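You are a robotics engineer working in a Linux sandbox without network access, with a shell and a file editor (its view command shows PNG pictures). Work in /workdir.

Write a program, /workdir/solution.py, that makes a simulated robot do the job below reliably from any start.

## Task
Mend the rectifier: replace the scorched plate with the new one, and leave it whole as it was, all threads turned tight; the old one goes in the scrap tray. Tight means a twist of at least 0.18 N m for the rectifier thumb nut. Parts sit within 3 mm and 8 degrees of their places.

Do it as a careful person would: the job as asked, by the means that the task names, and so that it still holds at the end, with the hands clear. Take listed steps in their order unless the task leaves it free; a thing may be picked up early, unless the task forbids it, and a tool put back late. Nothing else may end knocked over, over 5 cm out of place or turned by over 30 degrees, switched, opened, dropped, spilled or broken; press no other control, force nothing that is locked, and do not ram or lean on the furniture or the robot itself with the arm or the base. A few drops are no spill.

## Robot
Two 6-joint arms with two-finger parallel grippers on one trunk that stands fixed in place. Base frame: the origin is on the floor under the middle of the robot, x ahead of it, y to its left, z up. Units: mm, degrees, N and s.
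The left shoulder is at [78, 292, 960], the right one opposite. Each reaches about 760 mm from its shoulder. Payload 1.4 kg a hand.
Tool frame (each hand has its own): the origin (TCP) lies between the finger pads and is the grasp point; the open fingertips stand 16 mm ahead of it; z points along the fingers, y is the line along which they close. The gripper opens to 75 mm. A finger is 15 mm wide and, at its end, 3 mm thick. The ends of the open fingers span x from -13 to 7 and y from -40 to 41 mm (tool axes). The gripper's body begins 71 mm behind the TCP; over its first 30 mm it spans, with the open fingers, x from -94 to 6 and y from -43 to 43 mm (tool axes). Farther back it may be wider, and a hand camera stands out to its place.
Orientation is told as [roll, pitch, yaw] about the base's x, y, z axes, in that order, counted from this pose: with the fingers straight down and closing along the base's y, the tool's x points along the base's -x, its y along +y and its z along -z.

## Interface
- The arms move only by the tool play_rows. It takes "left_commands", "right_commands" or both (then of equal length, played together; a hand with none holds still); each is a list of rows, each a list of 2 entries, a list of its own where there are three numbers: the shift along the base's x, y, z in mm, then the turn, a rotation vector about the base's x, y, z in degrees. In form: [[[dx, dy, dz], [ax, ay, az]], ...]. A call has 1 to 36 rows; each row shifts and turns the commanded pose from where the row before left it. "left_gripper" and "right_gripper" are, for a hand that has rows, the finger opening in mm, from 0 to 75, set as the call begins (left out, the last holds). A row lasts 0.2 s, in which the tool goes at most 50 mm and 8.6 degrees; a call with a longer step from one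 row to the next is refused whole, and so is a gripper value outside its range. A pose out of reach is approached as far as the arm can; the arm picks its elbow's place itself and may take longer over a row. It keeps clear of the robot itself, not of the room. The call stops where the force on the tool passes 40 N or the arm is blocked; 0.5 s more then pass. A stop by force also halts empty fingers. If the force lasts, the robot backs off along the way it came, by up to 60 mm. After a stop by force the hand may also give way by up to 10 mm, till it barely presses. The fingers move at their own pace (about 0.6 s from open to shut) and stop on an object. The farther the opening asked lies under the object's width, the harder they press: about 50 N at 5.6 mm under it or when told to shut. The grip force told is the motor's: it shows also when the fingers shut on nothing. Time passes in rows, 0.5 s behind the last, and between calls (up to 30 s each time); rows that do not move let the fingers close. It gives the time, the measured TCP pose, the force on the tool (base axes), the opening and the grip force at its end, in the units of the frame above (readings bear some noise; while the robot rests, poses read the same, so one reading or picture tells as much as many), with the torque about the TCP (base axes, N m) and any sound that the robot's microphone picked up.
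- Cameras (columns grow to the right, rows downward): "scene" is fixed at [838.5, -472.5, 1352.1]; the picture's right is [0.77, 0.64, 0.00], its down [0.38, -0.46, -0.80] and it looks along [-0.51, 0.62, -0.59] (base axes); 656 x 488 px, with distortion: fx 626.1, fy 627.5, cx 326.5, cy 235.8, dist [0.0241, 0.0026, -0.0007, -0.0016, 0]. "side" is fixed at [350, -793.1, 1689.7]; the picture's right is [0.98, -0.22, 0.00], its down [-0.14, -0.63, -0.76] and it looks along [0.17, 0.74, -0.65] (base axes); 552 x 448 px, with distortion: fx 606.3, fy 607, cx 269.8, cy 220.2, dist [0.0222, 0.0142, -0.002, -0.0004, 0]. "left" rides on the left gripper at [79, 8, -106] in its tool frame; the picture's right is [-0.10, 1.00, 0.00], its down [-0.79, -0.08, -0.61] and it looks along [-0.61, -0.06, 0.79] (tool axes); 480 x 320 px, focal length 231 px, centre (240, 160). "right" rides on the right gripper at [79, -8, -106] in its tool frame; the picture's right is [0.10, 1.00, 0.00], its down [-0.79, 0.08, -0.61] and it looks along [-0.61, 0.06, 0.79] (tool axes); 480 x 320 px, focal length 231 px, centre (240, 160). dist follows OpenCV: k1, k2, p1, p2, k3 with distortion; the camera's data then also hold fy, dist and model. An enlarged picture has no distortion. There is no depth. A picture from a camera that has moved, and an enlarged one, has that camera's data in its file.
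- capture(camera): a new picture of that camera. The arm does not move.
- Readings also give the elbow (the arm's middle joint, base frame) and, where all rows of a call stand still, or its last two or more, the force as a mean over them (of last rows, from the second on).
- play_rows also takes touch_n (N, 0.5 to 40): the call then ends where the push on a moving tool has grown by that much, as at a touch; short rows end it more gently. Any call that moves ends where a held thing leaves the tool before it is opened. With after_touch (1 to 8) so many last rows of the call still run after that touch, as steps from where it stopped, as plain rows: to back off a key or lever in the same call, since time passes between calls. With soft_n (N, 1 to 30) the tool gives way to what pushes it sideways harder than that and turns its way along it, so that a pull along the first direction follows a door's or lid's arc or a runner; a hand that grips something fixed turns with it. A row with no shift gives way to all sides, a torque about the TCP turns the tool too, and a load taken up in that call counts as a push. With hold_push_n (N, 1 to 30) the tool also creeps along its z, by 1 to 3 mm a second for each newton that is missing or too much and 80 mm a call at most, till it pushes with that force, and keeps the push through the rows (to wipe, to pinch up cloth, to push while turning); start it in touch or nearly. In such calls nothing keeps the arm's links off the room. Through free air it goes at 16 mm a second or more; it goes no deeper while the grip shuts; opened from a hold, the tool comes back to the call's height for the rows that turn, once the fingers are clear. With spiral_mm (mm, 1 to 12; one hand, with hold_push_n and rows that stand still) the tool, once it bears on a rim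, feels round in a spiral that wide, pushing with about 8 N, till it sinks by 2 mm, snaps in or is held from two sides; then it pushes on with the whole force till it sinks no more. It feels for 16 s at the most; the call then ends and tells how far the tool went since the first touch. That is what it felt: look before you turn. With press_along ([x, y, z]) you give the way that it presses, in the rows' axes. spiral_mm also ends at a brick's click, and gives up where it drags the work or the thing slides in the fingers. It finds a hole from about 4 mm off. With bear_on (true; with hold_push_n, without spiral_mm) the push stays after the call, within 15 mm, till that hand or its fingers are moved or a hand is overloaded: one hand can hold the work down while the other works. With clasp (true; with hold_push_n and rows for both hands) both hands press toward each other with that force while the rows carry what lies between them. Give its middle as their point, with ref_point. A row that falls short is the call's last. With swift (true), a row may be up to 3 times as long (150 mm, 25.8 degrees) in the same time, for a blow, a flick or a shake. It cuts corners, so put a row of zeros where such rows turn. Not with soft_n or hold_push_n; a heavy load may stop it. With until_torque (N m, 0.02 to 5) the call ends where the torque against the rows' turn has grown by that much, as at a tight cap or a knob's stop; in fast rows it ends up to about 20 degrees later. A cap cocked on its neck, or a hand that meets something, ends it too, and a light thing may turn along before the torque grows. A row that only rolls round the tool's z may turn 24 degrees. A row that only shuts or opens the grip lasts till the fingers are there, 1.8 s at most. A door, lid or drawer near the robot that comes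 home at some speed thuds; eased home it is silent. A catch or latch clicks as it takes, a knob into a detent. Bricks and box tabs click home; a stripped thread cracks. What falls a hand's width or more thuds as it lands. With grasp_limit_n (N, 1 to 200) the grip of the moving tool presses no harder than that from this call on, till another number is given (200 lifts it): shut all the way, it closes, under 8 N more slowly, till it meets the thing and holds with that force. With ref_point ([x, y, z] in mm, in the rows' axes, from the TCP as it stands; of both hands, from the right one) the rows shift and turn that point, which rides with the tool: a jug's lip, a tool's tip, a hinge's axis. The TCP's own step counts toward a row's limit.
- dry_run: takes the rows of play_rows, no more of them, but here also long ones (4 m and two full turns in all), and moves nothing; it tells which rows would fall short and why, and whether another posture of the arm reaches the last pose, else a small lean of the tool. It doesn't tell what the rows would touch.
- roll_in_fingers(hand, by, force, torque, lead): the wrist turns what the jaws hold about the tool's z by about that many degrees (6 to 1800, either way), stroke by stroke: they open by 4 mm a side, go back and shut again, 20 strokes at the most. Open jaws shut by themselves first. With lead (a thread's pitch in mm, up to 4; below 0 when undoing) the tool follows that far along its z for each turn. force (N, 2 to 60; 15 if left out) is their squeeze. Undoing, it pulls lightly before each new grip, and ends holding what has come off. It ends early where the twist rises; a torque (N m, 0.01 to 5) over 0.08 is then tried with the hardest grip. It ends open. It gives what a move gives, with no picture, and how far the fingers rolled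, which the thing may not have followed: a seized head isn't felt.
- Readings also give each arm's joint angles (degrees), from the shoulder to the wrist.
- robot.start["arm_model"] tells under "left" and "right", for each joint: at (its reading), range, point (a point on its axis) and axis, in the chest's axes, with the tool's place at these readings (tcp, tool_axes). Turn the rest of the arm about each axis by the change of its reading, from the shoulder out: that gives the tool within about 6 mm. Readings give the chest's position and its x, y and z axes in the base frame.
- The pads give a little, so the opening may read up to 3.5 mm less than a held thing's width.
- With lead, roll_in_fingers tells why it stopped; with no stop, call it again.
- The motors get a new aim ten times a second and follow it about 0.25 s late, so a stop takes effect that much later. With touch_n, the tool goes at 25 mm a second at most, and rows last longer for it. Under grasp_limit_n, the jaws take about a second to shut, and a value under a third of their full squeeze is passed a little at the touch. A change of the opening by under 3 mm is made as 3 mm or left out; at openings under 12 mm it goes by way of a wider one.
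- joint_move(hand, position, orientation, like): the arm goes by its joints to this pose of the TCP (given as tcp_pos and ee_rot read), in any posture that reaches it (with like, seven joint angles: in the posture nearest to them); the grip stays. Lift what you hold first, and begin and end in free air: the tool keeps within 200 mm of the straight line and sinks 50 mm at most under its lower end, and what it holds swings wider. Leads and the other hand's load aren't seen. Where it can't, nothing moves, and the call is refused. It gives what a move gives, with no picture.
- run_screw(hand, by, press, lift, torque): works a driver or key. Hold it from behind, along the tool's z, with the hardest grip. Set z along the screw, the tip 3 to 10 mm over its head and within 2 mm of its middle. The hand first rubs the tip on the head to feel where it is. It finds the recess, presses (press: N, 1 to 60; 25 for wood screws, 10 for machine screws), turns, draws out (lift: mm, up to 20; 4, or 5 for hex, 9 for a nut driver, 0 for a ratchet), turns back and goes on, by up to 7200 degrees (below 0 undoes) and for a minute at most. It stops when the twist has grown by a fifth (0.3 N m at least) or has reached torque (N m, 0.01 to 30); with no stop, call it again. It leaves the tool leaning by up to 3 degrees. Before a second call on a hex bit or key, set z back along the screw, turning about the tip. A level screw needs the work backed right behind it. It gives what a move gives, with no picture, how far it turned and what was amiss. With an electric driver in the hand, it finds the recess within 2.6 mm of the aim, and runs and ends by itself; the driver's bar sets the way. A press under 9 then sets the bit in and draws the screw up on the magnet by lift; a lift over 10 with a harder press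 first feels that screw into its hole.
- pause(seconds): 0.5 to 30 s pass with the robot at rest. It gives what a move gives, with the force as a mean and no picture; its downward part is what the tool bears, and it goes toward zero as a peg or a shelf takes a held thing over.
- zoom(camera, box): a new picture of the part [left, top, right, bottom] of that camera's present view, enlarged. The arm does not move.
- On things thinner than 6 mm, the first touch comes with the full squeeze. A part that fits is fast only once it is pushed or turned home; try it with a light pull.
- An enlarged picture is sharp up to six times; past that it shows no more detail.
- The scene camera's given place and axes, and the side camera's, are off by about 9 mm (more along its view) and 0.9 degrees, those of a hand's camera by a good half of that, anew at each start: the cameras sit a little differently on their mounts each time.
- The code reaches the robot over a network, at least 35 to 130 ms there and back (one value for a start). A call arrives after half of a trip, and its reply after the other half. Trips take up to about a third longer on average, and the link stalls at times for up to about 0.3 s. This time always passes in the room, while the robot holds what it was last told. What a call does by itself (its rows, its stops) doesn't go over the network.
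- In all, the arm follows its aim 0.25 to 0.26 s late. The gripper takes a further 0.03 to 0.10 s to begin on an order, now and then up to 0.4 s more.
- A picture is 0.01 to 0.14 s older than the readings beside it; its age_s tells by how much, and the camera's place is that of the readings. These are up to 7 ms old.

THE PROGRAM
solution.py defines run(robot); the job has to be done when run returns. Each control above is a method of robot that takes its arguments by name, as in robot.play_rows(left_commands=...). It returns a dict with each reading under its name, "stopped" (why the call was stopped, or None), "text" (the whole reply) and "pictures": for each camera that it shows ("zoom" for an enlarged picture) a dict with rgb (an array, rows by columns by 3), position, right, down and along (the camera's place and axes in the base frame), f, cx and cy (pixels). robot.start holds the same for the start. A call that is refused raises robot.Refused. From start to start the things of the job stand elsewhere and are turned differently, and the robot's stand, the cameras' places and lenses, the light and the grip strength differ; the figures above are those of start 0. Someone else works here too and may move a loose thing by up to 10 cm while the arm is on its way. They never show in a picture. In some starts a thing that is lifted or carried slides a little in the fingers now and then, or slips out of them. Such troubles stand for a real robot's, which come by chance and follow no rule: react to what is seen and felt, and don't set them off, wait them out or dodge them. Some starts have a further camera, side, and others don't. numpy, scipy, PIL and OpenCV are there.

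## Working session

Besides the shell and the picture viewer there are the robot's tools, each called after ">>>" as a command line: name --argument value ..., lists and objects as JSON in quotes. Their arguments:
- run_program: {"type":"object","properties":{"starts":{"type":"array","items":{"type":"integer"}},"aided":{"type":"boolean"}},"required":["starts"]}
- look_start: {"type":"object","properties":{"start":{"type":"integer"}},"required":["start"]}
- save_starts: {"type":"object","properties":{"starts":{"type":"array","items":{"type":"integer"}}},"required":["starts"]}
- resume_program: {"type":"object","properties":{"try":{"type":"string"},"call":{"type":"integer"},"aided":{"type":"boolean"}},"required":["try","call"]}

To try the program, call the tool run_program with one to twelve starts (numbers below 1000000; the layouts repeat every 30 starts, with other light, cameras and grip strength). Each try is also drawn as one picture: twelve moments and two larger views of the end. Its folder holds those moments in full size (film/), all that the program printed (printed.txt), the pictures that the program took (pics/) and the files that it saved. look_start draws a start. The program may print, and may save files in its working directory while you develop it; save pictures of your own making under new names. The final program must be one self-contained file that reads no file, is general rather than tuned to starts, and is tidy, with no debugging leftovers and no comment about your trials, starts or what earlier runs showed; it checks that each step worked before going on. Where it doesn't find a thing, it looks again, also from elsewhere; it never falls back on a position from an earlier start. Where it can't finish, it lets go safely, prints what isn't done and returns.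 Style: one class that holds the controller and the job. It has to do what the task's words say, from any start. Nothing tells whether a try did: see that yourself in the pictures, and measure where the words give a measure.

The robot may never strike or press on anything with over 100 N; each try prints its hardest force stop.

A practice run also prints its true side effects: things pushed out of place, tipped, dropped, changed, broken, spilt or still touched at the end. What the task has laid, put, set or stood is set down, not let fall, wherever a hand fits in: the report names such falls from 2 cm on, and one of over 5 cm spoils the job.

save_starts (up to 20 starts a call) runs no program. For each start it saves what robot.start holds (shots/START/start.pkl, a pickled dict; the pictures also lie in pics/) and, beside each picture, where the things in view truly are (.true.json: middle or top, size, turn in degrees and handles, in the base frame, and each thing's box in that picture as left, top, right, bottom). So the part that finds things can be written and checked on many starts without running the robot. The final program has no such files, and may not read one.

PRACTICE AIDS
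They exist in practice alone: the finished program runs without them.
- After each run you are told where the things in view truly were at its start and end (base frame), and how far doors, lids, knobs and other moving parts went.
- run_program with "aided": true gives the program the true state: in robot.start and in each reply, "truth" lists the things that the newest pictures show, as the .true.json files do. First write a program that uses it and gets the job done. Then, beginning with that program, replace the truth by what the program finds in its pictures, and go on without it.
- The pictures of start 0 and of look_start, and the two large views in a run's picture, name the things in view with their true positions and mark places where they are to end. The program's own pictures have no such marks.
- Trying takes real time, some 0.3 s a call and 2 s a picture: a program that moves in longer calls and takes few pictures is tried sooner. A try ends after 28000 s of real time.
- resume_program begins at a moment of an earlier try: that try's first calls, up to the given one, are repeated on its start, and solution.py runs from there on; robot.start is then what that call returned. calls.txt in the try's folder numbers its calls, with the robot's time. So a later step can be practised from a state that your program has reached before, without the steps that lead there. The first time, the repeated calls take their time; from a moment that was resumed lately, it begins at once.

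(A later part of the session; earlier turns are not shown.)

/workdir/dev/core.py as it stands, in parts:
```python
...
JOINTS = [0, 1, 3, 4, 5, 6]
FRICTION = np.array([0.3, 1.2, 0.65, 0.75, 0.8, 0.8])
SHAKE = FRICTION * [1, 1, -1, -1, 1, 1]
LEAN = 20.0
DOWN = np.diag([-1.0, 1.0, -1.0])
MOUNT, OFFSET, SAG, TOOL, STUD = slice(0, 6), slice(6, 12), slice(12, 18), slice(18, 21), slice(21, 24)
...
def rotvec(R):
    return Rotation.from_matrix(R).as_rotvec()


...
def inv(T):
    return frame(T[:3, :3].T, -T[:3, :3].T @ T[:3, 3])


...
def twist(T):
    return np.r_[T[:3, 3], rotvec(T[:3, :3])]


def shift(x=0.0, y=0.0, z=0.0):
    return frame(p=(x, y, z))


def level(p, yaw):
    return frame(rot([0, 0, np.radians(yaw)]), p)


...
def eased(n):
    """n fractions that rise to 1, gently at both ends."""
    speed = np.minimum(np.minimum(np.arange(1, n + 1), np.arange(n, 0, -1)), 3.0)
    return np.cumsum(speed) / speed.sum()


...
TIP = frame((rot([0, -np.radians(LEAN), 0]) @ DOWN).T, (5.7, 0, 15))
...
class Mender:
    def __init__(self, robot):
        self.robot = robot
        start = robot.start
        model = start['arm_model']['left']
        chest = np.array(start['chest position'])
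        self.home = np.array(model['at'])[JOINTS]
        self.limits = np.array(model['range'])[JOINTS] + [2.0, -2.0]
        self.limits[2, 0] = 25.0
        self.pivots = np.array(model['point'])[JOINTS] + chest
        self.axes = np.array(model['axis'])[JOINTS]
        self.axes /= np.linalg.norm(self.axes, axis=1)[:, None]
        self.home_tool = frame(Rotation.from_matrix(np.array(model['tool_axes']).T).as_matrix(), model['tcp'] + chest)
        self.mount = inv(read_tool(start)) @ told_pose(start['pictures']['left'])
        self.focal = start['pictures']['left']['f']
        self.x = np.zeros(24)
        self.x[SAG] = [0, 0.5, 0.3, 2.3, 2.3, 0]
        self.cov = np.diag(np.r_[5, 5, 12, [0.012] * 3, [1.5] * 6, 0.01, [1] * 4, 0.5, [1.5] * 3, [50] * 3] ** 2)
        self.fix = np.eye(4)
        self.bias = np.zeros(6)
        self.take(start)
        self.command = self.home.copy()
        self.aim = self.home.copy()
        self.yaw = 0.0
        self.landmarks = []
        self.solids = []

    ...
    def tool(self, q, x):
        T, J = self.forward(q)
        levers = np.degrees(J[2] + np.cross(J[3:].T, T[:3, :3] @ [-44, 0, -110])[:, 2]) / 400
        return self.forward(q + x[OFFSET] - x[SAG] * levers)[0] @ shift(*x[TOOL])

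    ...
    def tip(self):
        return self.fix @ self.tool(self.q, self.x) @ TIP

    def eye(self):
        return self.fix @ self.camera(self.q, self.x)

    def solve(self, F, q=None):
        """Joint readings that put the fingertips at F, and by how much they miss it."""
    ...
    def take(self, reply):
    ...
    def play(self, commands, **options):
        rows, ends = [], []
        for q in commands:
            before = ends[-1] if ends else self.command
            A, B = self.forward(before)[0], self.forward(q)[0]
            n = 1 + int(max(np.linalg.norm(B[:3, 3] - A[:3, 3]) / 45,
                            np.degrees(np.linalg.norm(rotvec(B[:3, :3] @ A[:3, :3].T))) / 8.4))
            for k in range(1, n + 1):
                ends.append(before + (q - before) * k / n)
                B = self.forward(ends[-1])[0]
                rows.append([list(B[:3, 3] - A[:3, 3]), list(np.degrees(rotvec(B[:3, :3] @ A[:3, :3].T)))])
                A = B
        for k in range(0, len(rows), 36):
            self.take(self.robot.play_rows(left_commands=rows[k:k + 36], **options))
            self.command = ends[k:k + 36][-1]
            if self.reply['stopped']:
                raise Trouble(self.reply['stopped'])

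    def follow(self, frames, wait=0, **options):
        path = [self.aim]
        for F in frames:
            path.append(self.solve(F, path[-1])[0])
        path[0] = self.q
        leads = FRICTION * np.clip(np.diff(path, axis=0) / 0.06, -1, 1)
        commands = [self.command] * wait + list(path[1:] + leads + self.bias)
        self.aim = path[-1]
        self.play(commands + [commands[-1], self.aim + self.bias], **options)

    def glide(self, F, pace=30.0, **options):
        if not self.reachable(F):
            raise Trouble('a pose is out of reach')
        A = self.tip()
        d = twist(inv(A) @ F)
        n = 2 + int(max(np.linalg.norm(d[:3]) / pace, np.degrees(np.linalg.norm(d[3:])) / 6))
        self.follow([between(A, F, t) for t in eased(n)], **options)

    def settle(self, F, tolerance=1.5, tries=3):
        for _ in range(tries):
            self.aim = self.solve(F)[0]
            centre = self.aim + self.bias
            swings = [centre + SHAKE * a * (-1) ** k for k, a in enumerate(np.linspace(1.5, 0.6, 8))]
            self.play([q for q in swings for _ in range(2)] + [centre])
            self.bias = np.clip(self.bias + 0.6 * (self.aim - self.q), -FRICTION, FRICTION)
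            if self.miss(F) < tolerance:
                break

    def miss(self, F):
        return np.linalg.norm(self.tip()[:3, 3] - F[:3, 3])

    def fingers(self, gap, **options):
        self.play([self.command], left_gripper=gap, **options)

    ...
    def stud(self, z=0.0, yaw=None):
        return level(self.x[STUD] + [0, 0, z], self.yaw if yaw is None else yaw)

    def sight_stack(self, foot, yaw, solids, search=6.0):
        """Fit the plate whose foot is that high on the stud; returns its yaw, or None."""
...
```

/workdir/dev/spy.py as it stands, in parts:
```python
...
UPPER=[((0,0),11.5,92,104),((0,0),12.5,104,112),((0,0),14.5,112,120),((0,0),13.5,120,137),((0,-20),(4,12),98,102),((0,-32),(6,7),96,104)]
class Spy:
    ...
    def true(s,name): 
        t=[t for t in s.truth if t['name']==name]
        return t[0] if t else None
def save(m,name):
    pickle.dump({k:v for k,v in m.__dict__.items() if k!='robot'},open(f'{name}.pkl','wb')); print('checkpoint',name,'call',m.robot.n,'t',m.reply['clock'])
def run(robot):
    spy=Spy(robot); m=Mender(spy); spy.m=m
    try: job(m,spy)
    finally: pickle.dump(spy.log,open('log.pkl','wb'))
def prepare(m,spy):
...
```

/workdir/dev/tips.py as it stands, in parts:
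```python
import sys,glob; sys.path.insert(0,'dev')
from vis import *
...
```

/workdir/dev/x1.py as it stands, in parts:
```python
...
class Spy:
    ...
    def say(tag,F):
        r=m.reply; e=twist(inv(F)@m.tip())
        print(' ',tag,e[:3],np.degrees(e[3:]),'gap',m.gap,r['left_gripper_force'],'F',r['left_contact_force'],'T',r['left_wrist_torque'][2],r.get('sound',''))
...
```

>>> run_program --starts '[12,3]' --aided true

```text
start 12: the program ran to its end; ended at 259 s after 87 calls; force stops 0; side effects: none; picture: runs/011_start12/film.png
truly, at the start (base frame, mm): black lug middle [503.0, 22.0, 776.0], turned -45.0 degrees; rectifier plate middle [513.0, 32.0, 784.0], turned -45.0 degrees; plate spacer middle [513.0, 32.0, 792.0], turned -45.0 degrees; rectifier plate middle [513.0, 32.0, 800.0], turned -45.0 degrees; plate spacer middle [513.0, 32.0, 808.0], turned -45.0 degrees; new plate middle [403.0, 135.0, 760.0], turned -45.0 degrees; plate spacer middle [513.0, 32.0, 824.0], turned -45.0 degrees; rectifier plate middle [513.0, 32.0, 832.0], turned -45.0 degrees; red lug middle [503.0, 22.0, 840.0], turned -45.0 degrees; stack insulator middle [513.0, 32.0, 848.0], turned -45.0 degrees; pressure ring middle [513.0, 32.0, 856.0], turned -45.0 degrees; rectifier thumb nut middle [513.0, 32.0, 867.0], turned -45.0 degrees; scorched plate middle [513.0, 32.0, 816.0], turned -45.0 degrees; scrap top [569.0, -115.0, 744.0], turned -11.0 degrees; plate rest middle [403.0, 135.0, 751.0], turned -45.0 degrees; vacuum tube middle [442.0, 279.0, 785.0], turned -45.0 degrees
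truly, at the end (base frame, mm): black lug middle [503.0, 22.0, 776.0], turned -45.0 degrees; rectifier plate middle [513.0, 32.0, 784.0], turned -45.0 degrees; plate spacer middle [513.0, 32.0, 792.0], turned -45.0 degrees; rectifier plate middle [513.0, 32.0, 800.0], turned -45.0 degrees; plate spacer middle [513.0, 32.0, 808.0], turned -45.0 degrees; new plate middle [403.0, 135.0, 760.0], turned -45.0 degrees; plate spacer middle [513.0, 32.0, 824.0], turned -45.0 degrees; rectifier plate middle [513.0, 32.0, 832.0], turned -45.0 degrees; red lug middle [503.0, 22.0, 840.0], turned -45.0 degrees; stack insulator middle [513.0, 32.0, 848.0], turned -45.0 degrees; pressure ring middle [513.0, 32.0, 856.0], turned -45.0 degrees; rectifier thumb nut middle [513.0, 32.0, 867.0], turned -45.0 degrees; scorched plate middle [513.0, 32.0, 816.0], turned -45.0 degrees; scrap top [569.0, -115.0, 744.0], turned -11.0 degrees; plate rest middle [403.0, 135.0, 751.0], turned -45.0 degrees; rectifier block middle [513.0, 32.0, 809.0], turned -45.0 degrees
stack step 1.0 mean [ 0.07 -0.51  0.98 -0.67  0.22  0.06 -3.56 -0.93 -5.58] std [0.08 0.4  0.51 0.29 0.11 0.11 5.4  1.67 9.3 ]
stack step 1.0 mean [ -0.02   0.47  -0.54   0.52  -0.14  -0.04  -7.79  -2.24 -11.71] std [ 0.08  0.97  1.11  0.57  0.11  0.12  8.25  2.5  13.21]
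stack step 0.5 mean [ 0.16  0.02  0.36 -0.13  0.17  0.08 -2.34 -1.62 -4.63] std [ 0.04  0.57  1.23  0.73  0.09  0.12  6.12  1.64 11.61]
stack ramp 1.0 mean [ 0.1   0.13  0.2   0.05  0.16  0.07 -5.22 -1.8  -8.26] std [ 0.07  0.97  0.62  0.51  0.11  0.12  7.81  2.2  14.49]
stack dith 0 mean [  0.01   0.14   0.65  -0.01   0.03   0.04 -12.68  -3.39 -19.22] std [ 0.06  0.7   1.26  0.73  0.05  0.08  9.76  2.45 13.02]
stack dith2 0 mean [ -0.02  -0.14   1.58  -0.43   0.11   0.02  -6.56  -1.24 -11.23] std [0.07 0.8  1.2  0.52 0.05 0.07 7.11 1.82 9.03]
table step 1.0 mean [ 0.16 -0.08  0.42 -0.06  0.19  0.14 -2.44 -0.74 -1.19] std [0.1  0.11 0.27 0.22 0.12 0.13 1.03 0.54 0.77]
table step 1.0 mean [-0.06  0.07 -0.15 -0.17 -0.06  0.    1.6   0.29  0.3 ] std [0.08 0.17 0.31 0.22 0.07 0.14 1.02 0.64 0.89]
table step 0.5 mean [ 0.13  0.03  0.38 -0.1   0.17  0.05 -2.31 -0.55 -1.69] std [0.07 0.14 0.17 0.18 0.09 0.08 0.86 0.53 0.82]
table ramp 1.0 mean [ 0.18 -0.11  0.31  0.11  0.22  0.25 -2.3  -0.91 -0.64] std [0.05 0.09 0.16 0.15 0.1  0.1  1.09 0.23 0.43]
table dith 0 mean [ 0.1   0.22  0.1  -0.19 -0.04  0.14 -0.51 -0.96 -1.67] std [0.07 0.1  0.12 0.1  0.06 0.12 0.9  0.45 0.67]
table dith2 0 mean [ 0.11  0.42  0.29 -0.22 -0.02  0.11 -2.35 -1.06 -3.74] std [0.09 0.08 0.2  0.19 0.05 0.06 0.76 0.65 0.36]

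start 3: the program ran to its end; ended at 258 s after 87 calls; force stops 0; side effects: none; picture: runs/011_start3/film.png
truly, at the start (base frame, mm): black lug middle [468.0, 199.0, 776.0], turned -45.0 degrees; rectifier plate middle [477.0, 209.0, 784.0], turned -45.0 degrees; plate spacer middle [477.0, 209.0, 792.0], turned -45.0 degrees; rectifier plate middle [477.0, 209.0, 800.0], turned -45.0 degrees; plate spacer middle [477.0, 209.0, 808.0], turned -45.0 degrees; new plate middle [368.0, 311.0, 760.0], turned -45.0 degrees; plate spacer middle [477.0, 209.0, 824.0], turned -45.0 degrees; rectifier plate middle [477.0, 209.0, 832.0], turned -45.0 degrees; red lug middle [468.0, 199.0, 840.0], turned -45.0 degrees; stack insulator middle [477.0, 209.0, 848.0], turned -45.0 degrees; pressure ring middle [477.0, 209.0, 856.0], turned -45.0 degrees; rectifier thumb nut middle [477.0, 209.0, 867.0], turned -45.0 degrees; scorched plate middle [477.0, 209.0, 816.0], turned -45.0 degrees; scrap top [555.0, 105.0, 744.0], turned -51.0 degrees; plate rest middle [368.0, 311.0, 751.0], turned -45.0 degrees; vacuum tube middle [442.0, 421.0, 787.0], turned -45.0 degrees
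truly, at the end (base frame, mm): black lug middle [468.0, 199.0, 776.0], turned -45.0 degrees; rectifier plate middle [477.0, 209.0, 784.0], turned -45.0 degrees; plate spacer middle [477.0, 209.0, 792.0], turned -45.0 degrees; rectifier plate middle [477.0, 209.0, 800.0], turned -45.0 degrees; plate spacer middle [477.0, 209.0, 808.0], turned -45.0 degrees; new plate middle [368.0, 311.0, 760.0], turned -45.0 degrees; plate spacer middle [477.0, 209.0, 824.0], turned -45.0 degrees; rectifier plate middle [477.0, 209.0, 832.0], turned -45.0 degrees; red lug middle [468.0, 199.0, 840.0], turned -45.0 degrees; stack insulator middle [477.0, 209.0, 848.0], turned -45.0 degrees; pressure ring middle [477.0, 209.0, 856.0], turned -45.0 degrees; rectifier thumb nut middle [477.0, 209.0, 867.0], turned -45.0 degrees; scorched plate middle [477.0, 209.0, 816.0], turned -45.0 degrees; scrap top [555.0, 105.0, 744.0], turned -51.0 degrees; plate rest middle [368.0, 311.0, 751.0], turned -45.0 degrees; rectifier block middle [477.0, 209.0, 809.0], turned -45.0 degrees
stack step 1.0 mean [ 0.06 -0.13  0.7   0.04  0.2  -0.   -2.95 -1.79 -2.52] std [0.11 0.18 0.34 0.16 0.04 0.07 1.22 0.53 1.19]
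stack step 1.0 mean [-0.16 -0.07  0.05 -0.22 -0.16 -0.05  0.25  1.08  0.43] std [0.18 0.21 0.37 0.28 0.07 0.13 1.06 1.25 1.44]
stack step 0.5 mean [ 0.06 -0.12  0.47  0.11  0.16  0.08 -2.28 -1.47 -1.56] std [0.11 0.13 0.3  0.19 0.14 0.1  0.58 0.93 0.98]
stack ramp 1.0 mean [ 0.07 -0.06  0.4   0.15  0.19  0.09 -2.16 -1.44 -1.65] std [0.1  0.14 0.18 0.12 0.14 0.16 0.92 0.7  0.54]
stack dith 0 mean [-0.08  0.27  0.21 -0.18  0.01 -0.17 -0.69  0.43 -2.91] std [0.08 0.13 0.34 0.26 0.09 0.1  0.58 0.48 1.7 ]
stack dith2 0 mean [-0.09  0.39  0.38 -0.15  0.01 -0.17 -1.59 -0.06 -4.5 ] std [0.1  0.24 0.24 0.18 0.07 0.11 0.92 0.9  2.09]
table step 1.0 mean [-0.13  0.44  0.03  0.36  0.1  -0.3  -3.21 -0.46 -2.22] std [0.11 0.25 0.18 0.35 0.05 0.09 0.78 0.25 1.21]
table step 1.0 mean [-0.37  0.59 -0.12  0.15 -0.3  -0.35 -1.66  0.3  -2.11] std [0.18 0.28 0.3  0.48 0.12 0.19 0.89 1.28 1.74]
table step 0.5 mean [-0.16  0.42  0.13  0.31  0.07 -0.26 -3.7  -0.66 -2.46] std [0.09 0.32 0.28 0.3  0.08 0.16 1.29 0.29 1.05]
table ramp 1.0 mean [-0.06  0.58  0.24  0.03  0.17 -0.15 -3.63 -0.89 -3.34] std [0.12 0.1  0.15 0.15 0.1  0.11 0.37 0.61 0.16]
table dith 0 mean [-0.19  0.58  0.05 -0.18  0.   -0.27 -1.61  0.38 -2.57] std [0.07 0.17 0.13 0.16 0.06 0.1  0.64 0.58 0.83]
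table dith2 0 mean [-0.1   0.35  0.15 -0.22  0.1  -0.25 -1.48  0.33 -1.94] std [0.08 0.31 0.18 0.17 0.03 0.06 0.6  0.44 1.08]
```

```bash
cd /workdir; for r in runs/011_*; do echo $r; grep -v '^$' $r/printed.txt; done
```

```text
runs/011_start12
stack step 1.0 mean [ 0.07 -0.51  0.98 -0.67  0.22  0.06 -3.56 -0.93 -5.58] std [0.08 0.4  0.51 0.29 0.11 0.11 5.4  1.67 9.3 ]
stack step 1.0 mean [ -0.02   0.47  -0.54   0.52  -0.14  -0.04  -7.79  -2.24 -11.71] std [ 0.08  0.97  1.11  0.57  0.11  0.12  8.25  2.5  13.21]
stack step 0.5 mean [ 0.16  0.02  0.36 -0.13  0.17  0.08 -2.34 -1.62 -4.63] std [ 0.04  0.57  1.23  0.73  0.09  0.12  6.12  1.64 11.61]
stack ramp 1.0 mean [ 0.1   0.13  0.2   0.05  0.16  0.07 -5.22 -1.8  -8.26] std [ 0.07  0.97  0.62  0.51  0.11  0.12  7.81  2.2  14.49]
stack dith 0 mean [  0.01   0.14   0.65  -0.01   0.03   0.04 -12.68  -3.39 -19.22] std [ 0.06  0.7   1.26  0.73  0.05  0.08  9.76  2.45 13.02]
stack dith2 0 mean [ -0.02  -0.14   1.58  -0.43   0.11   0.02  -6.56  -1.24 -11.23] std [0.07 0.8  1.2  0.52 0.05 0.07 7.11 1.82 9.03]
table step 1.0 mean [ 0.16 -0.08  0.42 -0.06  0.19  0.14 -2.44 -0.74 -1.19] std [0.1  0.11 0.27 0.22 0.12 0.13 1.03 0.54 0.77]
table step 1.0 mean [-0.06  0.07 -0.15 -0.17 -0.06  0.    1.6   0.29  0.3 ] std [0.08 0.17 0.31 0.22 0.07 0.14 1.02 0.64 0.89]
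table step 0.5 mean [ 0.13  0.03  0.38 -0.1   0.17  0.05 -2.31 -0.55 -1.69] std [0.07 0.14 0.17 0.18 0.09 0.08 0.86 0.53 0.82]
table ramp 1.0 mean [ 0.18 -0.11  0.31  0.11  0.22  0.25 -2.3  -0.91 -0.64] std [0.05 0.09 0.16 0.15 0.1  0.1  1.09 0.23 0.43]
table dith 0 mean [ 0.1   0.22  0.1  -0.19 -0.04  0.14 -0.51 -0.96 -1.67] std [0.07 0.1  0.12 0.1  0.06 0.12 0.9  0.45 0.67]
table dith2 0 mean [ 0.11  0.42  0.29 -0.22 -0.02  0.11 -2.35 -1.06 -3.74] std [0.09 0.08 0.2  0.19 0.05 0.06 0.76 0.65 0.36]
runs/011_start3
stack step 1.0 mean [ 0.06 -0.13  0.7   0.04  0.2  -0.   -2.95 -1.79 -2.52] std [0.11 0.18 0.34 0.16 0.04 0.07 1.22 0.53 1.19]
stack step 1.0 mean [-0.16 -0.07  0.05 -0.22 -0.16 -0.05  0.25  1.08  0.43] std [0.18 0.21 0.37 0.28 0.07 0.13 1.06 1.25 1.44]
stack step 0.5 mean [ 0.06 -0.12  0.47  0.11  0.16  0.08 -2.28 -1.47 -1.56] std [0.11 0.13 0.3  0.19 0.14 0.1  0.58 0.93 0.98]
stack ramp 1.0 mean [ 0.07 -0.06  0.4   0.15  0.19  0.09 -2.16 -1.44 -1.65] std [0.1  0.14 0.18 0.12 0.14 0.16 0.92 0.7  0.54]
stack dith 0 mean [-0.08  0.27  0.21 -0.18  0.01 -0.17 -0.69  0.43 -2.91] std [0.08 0.13 0.34 0.26 0.09 0.1  0.58 0.48 1.7 ]
stack dith2 0 mean [-0.09  0.39  0.38 -0.15  0.01 -0.17 -1.59 -0.06 -4.5 ] std [0.1  0.24 0.24 0.18 0.07 0.11 0.92 0.9  2.09]
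table step 1.0 mean [-0.13  0.44  0.03  0.36  0.1  -0.3  -3.21 -0.46 -2.22] std [0.11 0.25 0.18 0.35 0.05 0.09 0.78 0.25 1.21]
table step 1.0 mean [-0.37  0.59 -0.12  0.15 -0.3  -0.35 -1.66  0.3  -2.11] std [0.18 0.28 0.3  0.48 0.12 0.19 0.89 1.28 1.74]
table step 0.5 mean [-0.16  0.42  0.13  0.31  0.07 -0.26 -3.7  -0.66 -2.46] std [0.09 0.32 0.28 0.3  0.08 0.16 1.29 0.29 1.05]
table ramp 1.0 mean [-0.06  0.58  0.24  0.03  0.17 -0.15 -3.63 -0.89 -3.34] std [0.12 0.1  0.15 0.15 0.1  0.11 0.37 0.61 0.16]
table dith 0 mean [-0.19  0.58  0.05 -0.18  0.   -0.27 -1.61  0.38 -2.57] std [0.07 0.17 0.13 0.16 0.06 0.1  0.64 0.58 0.83]
table dith2 0 mean [-0.1   0.35  0.15 -0.22  0.1  -0.25 -1.48  0.33 -1.94] std [0.08 0.31 0.18 0.17 0.03 0.06 0.6  0.44 1.08]
```

```bash
cd /workdir; cat > dev/off.py <<'E'
import sys,glob,json,pickle; sys.path.insert(0,'dev')
from core import *
np.set_printoptions(precision=1,suppress=True,linewidth=200)
def truth(i): return {t['name']:t for f in glob.glob(f'shots/{i}/pics/*.true.json') for t in json.load(open(f))['things']}
def make(i):
    s=pickle.load(open(f'shots/{i}/start.pkl','rb')); m=Mender(SimpleNamespace(start=s)); c=truth(i)['scorched plate']['centre']; m.x[STUD]=[c[0],c[1],740]; m.yaw=-45.
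    d=m.x[STUD]-m.pivots[0]; m.radial=np.degrees(np.arctan2(d[1],d[0])); return m
E
cat > dev/t1.py <<'E'
from off import *
for i in (12,0,3,16):
    m=make(i); print(i,m.radial)
    for name,F in (('175',m.stud(175)),('160',m.stud(160)),('145',m.stud(145)),('126',m.stud(126)),('arc-45',m.stud(126,m.radial-45)),('arc+45',m.stud(126,m.radial+45)),('arc+45 140',m.stud(140,m.radial+45)),('75',m.stud(75)),('slot',m.stud(3)@shift(-120,-110))):
        F=F@shift(-4); q,e=m.solve(F); T0=m.tool(q,m.x)@TIP
        print('  ',name,q,round(e,1),*[ (m.stud()[:3,:3].T@((m.tool(q+d,m.x)@TIP)[:3,3]-T0[:3,3])) for d in np.eye(6)[[0,1,2,3,4]]] if name in('145','75','slot') else [])
E
cd dev; sed -i "s#shots/#/workdir/shots/#g; s#insert(0,'dev')#insert(0,'/workdir/dev')#" off.py; cd ..; python3 dev/t1.py; grep -v "^$" runs/011_start12/calls.txt | head -8 | cut -c1-300
```

```text
12 -30.618414243919815
   175 [ 30.1  55.7  32.1  71.7  84.9 -14.1] 0.0
   160 [ 30.1  53.8  39.2  66.6  84.9 -14.1] 0.0
   145 [ 30.1  52.9  44.3  62.3  84.9 -14.1] 0.0 [ 2.2 -8.8  0. ] [-1.3 -0.3 -8.8] [-3.9 -1.  -5. ] [-4.3 -1.1 -0.6] [-0.8  3.1 -0. ]
   126 [ 30.1  52.4  49.5  57.6  84.9 -14.1] 0.0
   arc-45 [ 29.1  57.4  39.7  67.8  75.5 -44.7] 0.0
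   arc+45 [ 32.1  57.4  39.8  67.8 104.4  44.7] 0.0
   arc+45 140 [ 32.1  58.4  34.6  71.9 104.4  44.7] 0.0
   75 [ 30.1  53.7  58.8  47.1  84.9 -14.1] 0.0 [ 2.2 -8.8  0. ] [-2.5 -0.7 -8.7] [-5.  -1.3 -4.9] [-4.3 -1.1 -0.6] [-0.8  3.1 -0. ]
   slot [ 41.8  33.6 114.6  10.9  88.9  -3. ] 0.0 [ 0.3 -6.7  0. ] [-3.7 -0.2 -6.3] [-7.5 -0.4 -3.7] [-4.4 -0.2 -0.6] [-0.2  3.1  0. ]
0 -18.378562294674165
   175 [ 17.4  50.9  41.1  69.1  80.8 -26.2] 0.0
   160 [ 17.4  49.9  46.3  64.9  80.8 -26.2] 0.0
   145 [ 17.4  49.4  50.6  61.1  80.8 -26.2] 0.0 [ 4. -8.  0.] [-1.2 -0.6 -8.5] [-3.8 -2.  -5. ] [-3.9 -2.1 -0.6] [-1.4  2.8 -0.1]
   126 [ 17.4  49.3  55.1  56.7  80.8 -26.2] 0.0
   arc-45 [ 16.8  52.2  49.4  63.3  75.5 -44.8] 0.0
   arc+45 [ 19.9  52.3  49.4  63.3 104.5  44.8] 0.0
   arc+45 140 [ 19.9  52.5  45.7  66.7 104.5  44.8] 0.0
   75 [ 17.4  51.1  63.6  46.4  80.8 -26.2] 0.0 [ 4. -8.  0.] [-2.3 -1.2 -8.5] [-4.7 -2.5 -4.8] [-3.9 -2.1 -0.6] [-1.4  2.8 -0.1]
   slot [ 24.4  29.4 122.3   8.7  83.1 -19.4] 0.0 [ 2.  -5.9  0. ] [-3.5 -1.3 -5.8] [-7.2 -2.7 -3.5] [-4.1 -1.6 -0.6] [-1.1  3.  -0.1]
3 -12.310400458851326
   175 [ 10.9  26.1  82.2  54.1  78.9 -32.5] 0.0
   160 [ 10.9  26.5  85.   50.8  78.9 -32.5] 0.0
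   145 [ 10.9  27.1  87.6  47.7  78.9 -32.5] 0.0 [ 4.  -6.2  0. ] [-1.1 -0.7 -7. ] [-4.4 -3.  -4.8] [-3.7 -2.5 -0.5] [-1.8  2.7 -0.1]
   126 [ 10.9  28.1  90.5  43.7  78.9 -32.5] 0.0
   arc-45 [ 10.4  29.3  88.3  47.5  75.5 -45.1] 0.0
   arc+45 [ 14.2  29.4  88.3  47.5 104.5  45.1] 0.0
   arc+45 140 [ 14.2  28.6  86.1  50.4 104.5  45.1] 0.0
   75 [ 10.9  32.   96.7  33.6  78.9 -32.5] 0.0 [ 4.  -6.2  0. ] [-2.1 -1.4 -7. ] [-5.3 -3.6 -4.5] [-3.7 -2.5 -0.5] [-1.8  2.7 -0.1]
   slot [ 16.3  15.7 145.2   0.8  80.5 -27.2] 0.0 [ 2.1 -4.1  0. ] [-3.3 -1.8 -4.2] [-7.1 -3.9 -2.9] [-3.9 -2.1 -0.6] [-1.5  2.8 -0.1]
16 -33.88016563239882
   175 [ 33.3  22.7  87.4  49.4  86.  -11. ] 0.0
   160 [ 33.3  23.2  90.1  46.1  86.  -11. ] 0.0
   145 [ 33.3  23.8  92.6  43.   86.  -11. ] 0.0 [ 1.3 -7.1  0. ] [-1.3 -0.3 -6.9] [-5.4 -1.1 -4.9] [-4.3 -0.9 -0.6] [-0.6  3.1 -0. ]
   126 [ 33.3  25.   95.5  39.   86.  -11. ] 0.0
   arc-45 [ 31.9  27.5  91.2  46.5  75.5 -45.2] 0.0
   arc+45 [ 35.8  27.5  91.2  46.5 104.6  45.2] 0.0
   arc+45 140 [ 35.8  26.7  89.1  49.4 104.6  45.2] 0.0
   75 [ 33.3  29.2 101.5  28.7  86.  -11. ] 0.0 [ 1.3 -7.1  0. ] [-2.5 -0.5 -6.8] [-6.3 -1.3 -4.5] [-4.3 -0.9 -0.6] [-0.6  3.1 -0. ]
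   slot [ 51.2  18.8 140.6  -0.   92.1   5.8] 0.0 [-0.6 -5.   0. ] [-3.7  0.4 -4.6] [-8.   0.9 -3. ] [-4.4  0.5 -0.6] [0.3 3.1 0.1]
1 3.0 s play_rows
2 5.3 s play_rows
3 7.5 s play_rows
4 9.7 s play_rows
5 11.9 s play_rows
6 14.1 s play_rows
7 16.3 s play_rows
8 18.5 s play_rows
```

```bash
cd /workdir; python3 - <<'E'
s=open('dev/core.py').read()
s=s.replace("""FRICTION = np.array([0.3, 1.2, 0.65, 0.75, 0.8, 0.8])
SHAKE = FRICTION * [1, 1, -1, -1, 1, 1]
""","""FRICTION = np.array([0.35, 1.2, 0.8, 0.7, 0.8, 0.7])
RUN_UP = np.array([0.4, -0.8, -0.8, 0.8, 0.9, 0.8])
""")
s=s.replace("        self.bias = np.zeros(6)\n","")
s=s.replace("list(path[1:] + leads + self.bias)","list(path[1:] + leads)").replace("self.aim + self.bias], **options)","self.aim], **options)")
a=s.index("    def settle("); b=s.index("    def miss(")
s=s[:a]+'''    def settle(self, F, tolerance=1.3, tries=4):
        """Run every joint up to its aim from the same side, and learn how far the command is off."""
        lead = FRICTION * np.sign(RUN_UP)
        for _ in range(tries):
            self.aim = aim = self.solve(F)[0]
            ramp = [aim - lead + RUN_UP * t for t in (0.65, 0.3, 0, 0)]
            self.play([aim + RUN_UP + lead] * 3 + ramp + [aim])
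            self.command = self.command + 0.75 * (self.q - aim)
            if self.miss(F) < tolerance:
                break

'''+s[b:]
s=s.replace("""            n = 1 + int(max(np.linalg.norm(B[:3, 3] - A[:3, 3]) / 45,
                            np.degrees(np.linalg.norm(rotvec(B[:3, :3] @ A[:3, :3].T))) / 8.4))""","""            turn = np.degrees(np.linalg.norm(rotvec(B[:3, :3] @ A[:3, :3].T)))
            n = 1 + int(max(np.linalg.norm(B[:3, 3] - A[:3, 3]) / 45, turn / (25 if options.get('swift') else 8.4)))""")
open('dev/core.py','w').write(s)
s=open('dev/spy.py').read()
s=s.replace("    finally: pickle.dump(spy.log,open('log.pkl','wb'))","    finally: pickle.dump(spy.log,open('log.pkl','wb')); print('\\n'*900)")
s+='''def say(m,tag,F):
    r=m.reply; e=twist(inv(F)@m.tip())
    print(' ',tag,e[:3],np.degrees(e[3:]),'gap',m.gap,r['left_gripper_force'],'F',r['left_contact_force'],'T',r['left_wrist_torque'][2],[l for l in r['text'].split('\\n') if 'sound' in l or 'hear' in l])
def load(m,path):
    m.__dict__.update(pickle.load(open(path,'rb')))
'''
open('dev/spy.py','w').write(s)
E
cat > dev/x3.py <<'E'
def job(m,spy):
    prepare(m,spy)
    grip=lambda z,yaw: m.stud(z,yaw)@shift(-4)
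    ok=[a for a in np.arange(-70,71,5)+m.radial if m.solve(grip(135,a))[1]<1 and m.solve(grip(135,a))[0][2]>36]
    lo,hi=ok[0],ok[-1]; print('arc',lo-m.radial,hi-m.radial)
    z=126.
    m.glide(grip(140,lo),left_gripper=46); m.settle(grip(z,lo))
    def arc(a,b,z0,z1,**k):
        n=int(abs(b-a)/15)+2
        m.follow([grip(z0+(z1-z0)*t,a+(b-a)*t) for t in eased(n)],swift=True,**k)
    for k in range(80):
        if k%3==0:
            spy.tag='nut'; m.sight_stack(88,m.yaw,UPPER,4); t=spy.true('rectifier thumb nut')
            print(k,m.reply['clock'],'share %.2f'%m.share,m.innovation[:3],t and (t['centre'],t['yaw'],t['tilt']),round(z-126,1),[(n[:3],spy.true(n) and spy.true(n)['yaw']) for n in ('pressure ring','red lug')])
        say(m,'open',grip(z,lo))
        if m.miss(grip(z,lo))>3: m.settle(grip(z,lo),2); say(m,'settled',grip(z,lo))
        m.fingers(0); z0=m.tip()[2,3]
        arc(lo,hi,z,z+(hi-lo)/360); z+=(hi-lo)/360; say(m,'turned',grip(z,hi))
        if z>129:
            z0=m.tip()[2,3]; m.glide(grip(z+9,hi),pace=4); rise=m.tip()[2,3]-z0; say(m,'pulled %.1f'%rise,grip(z,hi))
            if rise>5: break
            m.glide(grip(z,hi),pace=6)
        m.fingers(46); arc(hi,lo,z,z)
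    print('free after',k,z)
    m.glide(grip(155,hi),pace=6); m.glide(grip(155,m.yaw)); spy.tag='held nut'; m.sight_stack(88,m.yaw,UPPER,4); print(spy.true('rectifier thumb nut'))
    save(m,'nutoff')
E
cat dev/core.py dev/spy.py dev/x3.py > solution.py
```

```text
(no output)
```

>>> run_program --starts '[12,3]' --aided true

```text
start 12: the program ran to its end; ended at 361 s after 197 calls; force stops 0; side effects: sr nut is still touched; picture: runs/012_start12/film.png
truly, at the start (base frame, mm): black lug middle [503.0, 22.0, 776.0], turned -45.0 degrees; rectifier plate middle [513.0, 32.0, 784.0], turned -45.0 degrees; plate spacer middle [513.0, 32.0, 792.0], turned -45.0 degrees; rectifier plate middle [513.0, 32.0, 800.0], turned -45.0 degrees; plate spacer middle [513.0, 32.0, 808.0], turned -45.0 degrees; new plate middle [403.0, 135.0, 760.0], turned -45.0 degrees; plate spacer middle [513.0, 32.0, 824.0], turned -45.0 degrees; rectifier plate middle [513.0, 32.0, 832.0], turned -45.0 degrees; red lug middle [503.0, 22.0, 840.0], turned -45.0 degrees; stack insulator middle [513.0, 32.0, 848.0], turned -45.0 degrees; pressure ring middle [513.0, 32.0, 856.0], turned -45.0 degrees; rectifier thumb nut middle [513.0, 32.0, 867.0], turned -45.0 degrees; scorched plate middle [513.0, 32.0, 816.0], turned -45.0 degrees; scrap top [569.0, -115.0, 744.0], turned -11.0 degrees; plate rest middle [403.0, 135.0, 751.0], turned -45.0 degrees; vacuum tube middle [442.0, 279.0, 785.0], turned -45.0 degrees
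truly, at the end (base frame, mm): black lug middle [503.0, 22.0, 776.0], turned -45.0 degrees; rectifier plate middle [513.0, 32.0, 784.0], turned -45.0 degrees; plate spacer middle [513.0, 32.0, 792.0], turned -45.0 degrees; rectifier plate middle [513.0, 32.0, 799.0], turned -45.0 degrees; plate spacer middle [513.0, 32.0, 807.0], turned -45.0 degrees; new plate middle [403.0, 135.0, 760.0], turned -45.0 degrees; plate spacer middle [513.0, 32.0, 823.0], turned -45.0 degrees; rectifier plate middle [513.0, 32.0, 831.0], turned -45.0 degrees; red lug middle [503.0, 22.0, 839.0], turned -45.0 degrees; stack insulator middle [513.0, 32.0, 847.0], turned -45.0 degrees; pressure ring middle [513.0, 32.0, 855.0], turned -45.0 degrees; rectifier thumb nut middle [512.0, 32.0, 887.0], turned -90.0 degrees; scorched plate middle [513.0, 32.0, 815.0], turned -45.0 degrees; scrap top [569.0, -115.0, 744.0], turned -11.0 degrees; rectifier block middle [513.0, 32.0, 809.0], turned -45.0 degrees; vacuum tube middle [583.0, 138.0, 787.0], turned -45.0 degrees
ed 0.7 [-1.6 -0.6 -1.8] [0.5 1.3 0.4] gap 24.6 55.7 F [-0.5, 2.6, -1.0] T 0.01 []
  open [3.2 1.8 7. ] [ 0.7 -0.5  0.5] gap 45.6 0.1 F [1.9, -1.8, 1.0] T 0.0 []
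  settled [-1.8 -2.  -4.3] [-0.7  0.4  0. ] gap 45.6 0.1 F [-1.5, 0.2, 0.5] T 0.07 []
  turned [-2.3 -0.5 -4. ] [ 0.1  0.8 -0.8] gap 24.8 56.4 F [-0.9, 0.5, -0.1] T -0.07 []
  pulled 0.8 [-1.5 -0.5 -3.2] [0.4 1.2 0.2] gap 24.8 55.9 F [-2.7, 1.2, -1.3] T 0.02 []
  open [1.8 1.3 1.7] [ 0.4 -0.4  0.4] gap 45.8 0.1 F [0.5, -0.4, 0.3] T 0.02 []
  turned [ 1.1 -0.4  1.7] [ 0.2 -0.5 -1.1] gap 24.6 55.5 F [0.6, -1.0, 2.1] T -0.06 []
  pulled 0.5 [ 1.3 -0.1  2.2] [ 0.4 -0.  -0. ] gap 24.6 55.9 F [-1.6, 1.7, -2.3] T -0.03 []
21 330.6 share 0.97 [-0.4  0.1  0.3] ([513.0, 32.0, 872.0], 143.0, 0) 5.5 [('pre', -45.0), ('red', -45.0)]
  open [-0.6 -1.2 -4.1] [-0.2  0.3  0.4] gap 45.6 0.0 F [1.7, -0.6, 1.0] T 0.0 []
  settled [2.5 1.7 1.5] [ 0.3 -0.7 -0.1] gap 45.6 0.0 F [0.1, 0.4, -0.3] T -0.01 []
  turned [ 2.  -0.   1.6] [-0.1 -0.2 -0.6] gap 24.4 56.2 F [5.9, -3.2, 4.7] T -0.09 []
  pulled 0.4 [2.3 0.2 2. ] [0.2 0.2 0.2] gap 24.4 56.3 F [-4.9, 3.0, -1.4] T -0.05 []
  open [-0.3  1.1  2.6] [ 0.3 -0.2  0.6] gap 46.2 0.1 F [-2.8, 1.3, 0.0] T 0.01 []
  turned [0.2 0.1 3.1] [ 0.1  0.2 -0.6] gap 24.0 56.1 F [2.5, -0.9, 4.0] T -0.06 []
  pulled 11.1 [ 0.5  0.5 14.1] [-0.2 -0.   0. ] gap 24.0 55.3 F [1.7, 0.2, 0.1] T 0.0 []
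free after 22 132.06944444444437
{'name': 'rectifier thumb nut', 'centre': [512.0, 32.0, 887.0], 'size': [26.0, 26.0, 14.0], 'yaw': -90.0, 'tilt': 0, 'foot_top_z': [880.0, 894.0]}
checkpoint nutoff call 197 t 360.7

start 3: the program ran to its end; ended at 215 s after 115 calls; force stops 0; side effects: sr nut is still touched; picture: runs/012_start3/film.png
truly, at the start (base frame, mm): black lug middle [468.0, 199.0, 776.0], turned -45.0 degrees; rectifier plate middle [477.0, 209.0, 784.0], turned -45.0 degrees; plate spacer middle [477.0, 209.0, 792.0], turned -45.0 degrees; rectifier plate middle [477.0, 209.0, 800.0], turned -45.0 degrees; plate spacer middle [477.0, 209.0, 808.0], turned -45.0 degrees; new plate middle [368.0, 311.0, 760.0], turned -45.0 degrees; plate spacer middle [477.0, 209.0, 824.0], turned -45.0 degrees; rectifier plate middle [477.0, 209.0, 832.0], turned -45.0 degrees; red lug middle [468.0, 199.0, 840.0], turned -45.0 degrees; stack insulator middle [477.0, 209.0, 848.0], turned -45.0 degrees; pressure ring middle [477.0, 209.0, 856.0], turned -45.0 degrees; rectifier thumb nut middle [477.0, 209.0, 867.0], turned -45.0 degrees; scorched plate middle [477.0, 209.0, 816.0], turned -45.0 degrees; scrap top [555.0, 105.0, 744.0], turned -51.0 degrees; plate rest middle [368.0, 311.0, 751.0], turned -45.0 degrees; vacuum tube middle [442.0, 421.0, 787.0], turned -45.0 degrees
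truly, at the end (base frame, mm): black lug middle [468.0, 199.0, 776.0], turned -45.0 degrees; rectifier plate middle [477.0, 209.0, 784.0], turned -45.0 degrees; plate spacer middle [477.0, 209.0, 792.0], turned -45.0 degrees; rectifier plate middle [477.0, 209.0, 799.0], turned -45.0 degrees; plate spacer middle [477.0, 209.0, 807.0], turned -45.0 degrees; new plate middle [368.0, 311.0, 760.0], turned -45.0 degrees; plate spacer middle [477.0, 209.0, 823.0], turned -45.0 degrees; rectifier plate middle [477.0, 209.0, 831.0], turned -45.0 degrees; red lug middle [468.0, 199.0, 839.0], turned -45.0 degrees; stack insulator middle [477.0, 209.0, 847.0], turned -45.0 degrees; pressure ring middle [477.0, 209.0, 855.0], turned -45.0 degrees; rectifier thumb nut middle [476.0, 209.0, 894.0], turned -70.0 degrees; scorched plate middle [477.0, 209.0, 815.0], turned -45.0 degrees; scrap top [555.0, 105.0, 744.0], turned -51.0 degrees; rectifier block middle [477.0, 209.0, 809.0], turned -45.0 degrees; vacuum tube middle [548.0, 315.0, 787.0], turned -45.0 degrees
4.2 52.1 F [0.4, 0.1, 0.4] T -0.02 []
  pulled 0.5 [-1.1  0.5  0.8] [0.2 0.7 0.3] gap 24.2 51.8 F [-1.8, 1.2, -5.6] T -0.03 []
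12 167.1 share 0.97 [-0.2  0.1  0.7] ([477.0, 209.0, 871.0], -168.0, 0) 4.7 [('pre', -45.0), ('red', -45.0)]
  open [-0.8  2.5 -0.4] [-0.1  0.3  0.8] gap 46.1 0.0 F [-0.4, 0.1, -0.5] T 0.01 []
  turned [-1.3 -0.6  0.2] [ 0.1  0.8 -0.1] gap 24.6 51.6 F [-1.1, 1.4, -1.6] T -0.06 []
  pulled 0.4 [-1.3 -0.1  0.6] [0.2 0.7 0.4] gap 24.6 52.3 F [-2.0, 0.8, -5.6] T -0.02 []
  open [0.3 1.7 0.9] [-0.   0.1  0.6] gap 45.8 0.0 F [-0.5, 0.0, -0.2] T 0.02 []
  turned [-0.8 -0.2  1.2] [ 0.1  0.7 -0.2] gap 24.6 51.9 F [-1.5, 1.5, -0.6] T -0.03 []
  pulled 0.4 [-0.8  0.2  1.6] [0.1 0.7 0.6] gap 24.6 51.8 F [-2.3, 1.5, -4.8] T -0.02 []
  open [-0.4  2.   1. ] [-0.1  0.2  0.8] gap 45.8 0.1 F [-0.4, 0.6, -0.1] T 0.02 []
  turned [-1.3  0.2  1.1] [ 0.2  0.4 -0.7] gap 24.2 51.7 F [-1.3, -0.1, 0.6] T -0.07 []
  pulled 0.5 [-1.3  0.4  1.6] [ 0.2  0.4 -0.1] gap 24.2 52.5 F [-0.3, 0.3, -3.4] T -0.06 []
15 202.5 share 0.96 [ 0.2 -0.2  0.5] ([477.0, 209.0, 872.0], -108.0, 0) 5.8 [('pre', -45.0), ('red', -45.0)]
  open [0.1 1.8 0.6] [0.  0.2 0.6] gap 46.1 0.0 F [-0.7, -0.2, -0.3] T 0.0 []
  turned [-0.2  0.   0.8] [ 0.3  0.  -0.6] gap 24.6 51.2 F [-2.0, 0.3, -0.4] T -0.04 []
  pulled 7.7 [-0.2  0.   8.6] [0.4 0.2 0. ] gap 24.6 52.3 F [0.4, -0.2, -0.3] T -0.01 []
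free after 15 132.22222222222217
{'name': 'rectifier thumb nut', 'centre': [476.0, 209.0, 894.0], 'size': [26.0, 26.0, 14.0], 'yaw': -70.0, 'tilt': 0, 'foot_top_z': [887.0, 901.0]}
checkpoint nutoff call 115 t 215.2
```

```bash
cd /workdir; for r in runs/012_*; do echo $r; grep -v '^$' $r/printed.txt | grep "^[0-9af]\|^check\|^{" | cut -c1-130; grep -c settled $r/printed.txt;  grep -v '^$' $r/printed.txt | tail -16 | head -13 | cut -c1-120; done
```

```text
runs/012_start12
fingers True [-0.7 -2.5 14.8] [ 0.1 -0.1 -0.1]
checkpoint ready call 21 t 32.7
arc -45.0 50.0
0 43.5 share 0.96 [-0.5 -0.2 -0.1] ([513.0, 32.0, 867.0], -45.0, 0) 0.0 [('pre', -45.0), ('red', -45.0)]
3 84.1 share 0.97 [ 0.8 -0.1  0.7] ([513.0, 32.0, 867.0], -119.0, 0) 0.8 [('pre', -45.0), ('red', -45.0)]
6 112.5 share 0.97 [-0.1  0.2  0. ] ([513.0, 32.0, 868.0], 160.0, 0) 1.6 [('pre', -45.0), ('red', -45.0)]
9 137.8 share 0.97 [0.1 0.2 0.3] ([513.0, 32.0, 869.0], 83.0, 0) 2.4 [('pre', -45.0), ('red', -45.0)]
12 181.7 share 0.97 [ 0.1 -0.   0.4] ([513.0, 32.0, 870.0], 7.0, 0) 3.2 [('pre', -45.0), ('red', -45.0)]
15 234.1 share 0.97 [-0.3  0.1  0.1] ([513.0, 32.0, 870.0], -68.0, 0) 4.0 [('pre', -45.0), ('red', -45.0)]
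18 279.4 share 0.97 [0.4 0.  0.9] ([513.0, 32.0, 871.0], -143.0, 0) 4.7 [('pre', -45.0), ('red', -45.0)]
21 330.6 share 0.97 [-0.4  0.1  0.3] ([513.0, 32.0, 872.0], 143.0, 0) 5.5 [('pre', -45.0), ('red', -45.0)]
free after 22 132.06944444444437
{'name': 'rectifier thumb nut', 'centre': [512.0, 32.0, 887.0], 'size': [26.0, 26.0, 14.0], 'yaw': -90.0, 'tilt': 0, 'foot_top_z':
checkpoint nutoff call 197 t 360.7
15
  turned [-2.3 -0.5 -4. ] [ 0.1  0.8 -0.8] gap 24.8 56.4 F [-0.9, 0.5, -0.1] T -0.07 []
  pulled 0.8 [-1.5 -0.5 -3.2] [0.4 1.2 0.2] gap 24.8 55.9 F [-2.7, 1.2, -1.3] T 0.02 []
  open [1.8 1.3 1.7] [ 0.4 -0.4  0.4] gap 45.8 0.1 F [0.5, -0.4, 0.3] T 0.02 []
  turned [ 1.1 -0.4  1.7] [ 0.2 -0.5 -1.1] gap 24.6 55.5 F [0.6, -1.0, 2.1] T -0.06 []
  pulled 0.5 [ 1.3 -0.1  2.2] [ 0.4 -0.  -0. ] gap 24.6 55.9 F [-1.6, 1.7, -2.3] T -0.03 []
21 330.6 share 0.97 [-0.4  0.1  0.3] ([513.0, 32.0, 872.0], 143.0, 0) 5.5 [('pre', -45.0), ('red', -45.0)]
  open [-0.6 -1.2 -4.1] [-0.2  0.3  0.4] gap 45.6 0.0 F [1.7, -0.6, 1.0] T 0.0 []
  settled [2.5 1.7 1.5] [ 0.3 -0.7 -0.1] gap 45.6 0.0 F [0.1, 0.4, -0.3] T -0.01 []
  turned [ 2.  -0.   1.6] [-0.1 -0.2 -0.6] gap 24.4 56.2 F [5.9, -3.2, 4.7] T -0.09 []
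  pulled 0.4 [2.3 0.2 2. ] [0.2 0.2 0.2] gap 24.4 56.3 F [-4.9, 3.0, -1.4] T -0.05 []
  open [-0.3  1.1  2.6] [ 0.3 -0.2  0.6] gap 46.2 0.1 F [-2.8, 1.3, 0.0] T 0.01 []
  turned [0.2 0.1 3.1] [ 0.1  0.2 -0.6] gap 24.0 56.1 F [2.5, -0.9, 4.0] T -0.06 []
  pulled 11.1 [ 0.5  0.5 14.1] [-0.2 -0.   0. ] gap 24.0 55.3 F [1.7, 0.2, 0.1] T 0.0 []
runs/012_start3
fingers True [ 4.1  3.1 -5.3] [0.2 0.3 0.3]
checkpoint ready call 21 t 33.7
arc -70.0 70.0
0 43.0 share 0.97 [-0.7  0.3  0.2] ([477.0, 209.0, 867.0], -45.0, 0) 0.0 [('pre', -45.0), ('red', -45.0)]
3 68.5 share 0.97 [-0.1 -0.2  0.2] ([477.0, 209.0, 868.0], 13.0, 0) 1.2 [('pre', -45.0), ('red', -45.0)]
6 93.9 share 0.97 [-0.1 -0.2  0.2] ([477.0, 209.0, 869.0], 72.0, 0) 2.3 [('pre', -45.0), ('red', -45.0)]
9 126.8 share 0.97 [ 0.1 -0.3  0.7] ([477.0, 209.0, 870.0], 131.0, 0) 3.5 [('pre', -45.0), ('red', -45.0)]
12 167.1 share 0.97 [-0.2  0.1  0.7] ([477.0, 209.0, 871.0], -168.0, 0) 4.7 [('pre', -45.0), ('red', -45.0)]
15 202.5 share 0.96 [ 0.2 -0.2  0.5] ([477.0, 209.0, 872.0], -108.0, 0) 5.8 [('pre', -45.0), ('red', -45.0)]
free after 15 132.22222222222217
{'name': 'rectifier thumb nut', 'centre': [476.0, 209.0, 894.0], 'size': [26.0, 26.0, 14.0], 'yaw': -70.0, 'tilt': 0, 'foot_top_z'
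checkpoint nutoff call 115 t 215.2
1
  open [-0.8  2.5 -0.4] [-0.1  0.3  0.8] gap 46.1 0.0 F [-0.4, 0.1, -0.5] T 0.01 []
  turned [-1.3 -0.6  0.2] [ 0.1  0.8 -0.1] gap 24.6 51.6 F [-1.1, 1.4, -1.6] T -0.06 []
  pulled 0.4 [-1.3 -0.1  0.6] [0.2 0.7 0.4] gap 24.6 52.3 F [-2.0, 0.8, -5.6] T -0.02 []
  open [0.3 1.7 0.9] [-0.   0.1  0.6] gap 45.8 0.0 F [-0.5, 0.0, -0.2] T 0.02 []
  turned [-0.8 -0.2  1.2] [ 0.1  0.7 -0.2] gap 24.6 51.9 F [-1.5, 1.5, -0.6] T -0.03 []
  pulled 0.4 [-0.8  0.2  1.6] [0.1 0.7 0.6] gap 24.6 51.8 F [-2.3, 1.5, -4.8] T -0.02 []
  open [-0.4  2.   1. ] [-0.1  0.2  0.8] gap 45.8 0.1 F [-0.4, 0.6, -0.1] T 0.02 []
  turned [-1.3  0.2  1.1] [ 0.2  0.4 -0.7] gap 24.2 51.7 F [-1.3, -0.1, 0.6] T -0.07 []
  pulled 0.5 [-1.3  0.4  1.6] [ 0.2  0.4 -0.1] gap 24.2 52.5 F [-0.3, 0.3, -3.4] T -0.06 []
15 202.5 share 0.96 [ 0.2 -0.2  0.5] ([477.0, 209.0, 872.0], -108.0, 0) 5.8 [('pre', -45.0), ('red', -45.0)]
  open [0.1 1.8 0.6] [0.  0.2 0.6] gap 46.1 0.0 F [-0.7, -0.2, -0.3] T 0.0 []
  turned [-0.2  0.   0.8] [ 0.3  0.  -0.6] gap 24.6 51.2 F [-2.0, 0.3, -0.4] T -0.04 []
  pulled 7.7 [-0.2  0.   8.6] [0.4 0.2 0. ] gap 24.6 52.3 F [0.4, -0.2, -0.3] T -0.01 []
```

```bash
cd /workdir
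cat > dev/x4.py <<'E'
def job(m,spy):
    load(m,'/workdir/runs/012_start12/ready.pkl'); m.take(spy.start)
    rng=np.random.default_rng(0)
    m.glide(m.stud(160)@shift(-30))
    piv=np.r_[m.pivots[0][:2],0]; side=level(piv,-14)@shift(*-piv)
    m.glide(side@m.stud(160)@shift(-30))
    for name,F in (('arc',side@m.stud(128,m.radial-45)@shift(-4)),('145',side@m.stud(147)@shift(-4)),('100',side@m.stud(100)@shift(-4))):
        m.glide(F); print(name,m.aim,m.q-m.aim,m.reply['text'][:150].replace('\n','|'))
        lead=FRICTION*np.sign(RUN_UP)
        for k in range(6):
            G=F@shift(*rng.uniform(-2,2,3)); m.aim=q=m.solve(G)[0]
            m.play([q+RUN_UP+lead]*3); a=m.q-q-RUN_UP
            m.play([q-lead+RUN_UP*t for t in (.65,.3,0,0)]+[q]); 
            with np.printoptions(precision=2): print('  away',a,'end',m.q-q,twist(inv(G)@m.tip())[:3], 'short' in m.reply['text'])
    rows=[[[3.,-3,3],[0,0,0]]]*20
    print(spy.dry_run(left_commands=rows)['text'][:900]); print(m.solve(shift(60,-60,60)@F))
    print([m.solve(shift(3*k,-3*k,3*k)@F)[0][2].round() for k in range(12)])
E
cat dev/core.py dev/spy.py dev/x4.py > solution.py
```

```text
(no output)
```

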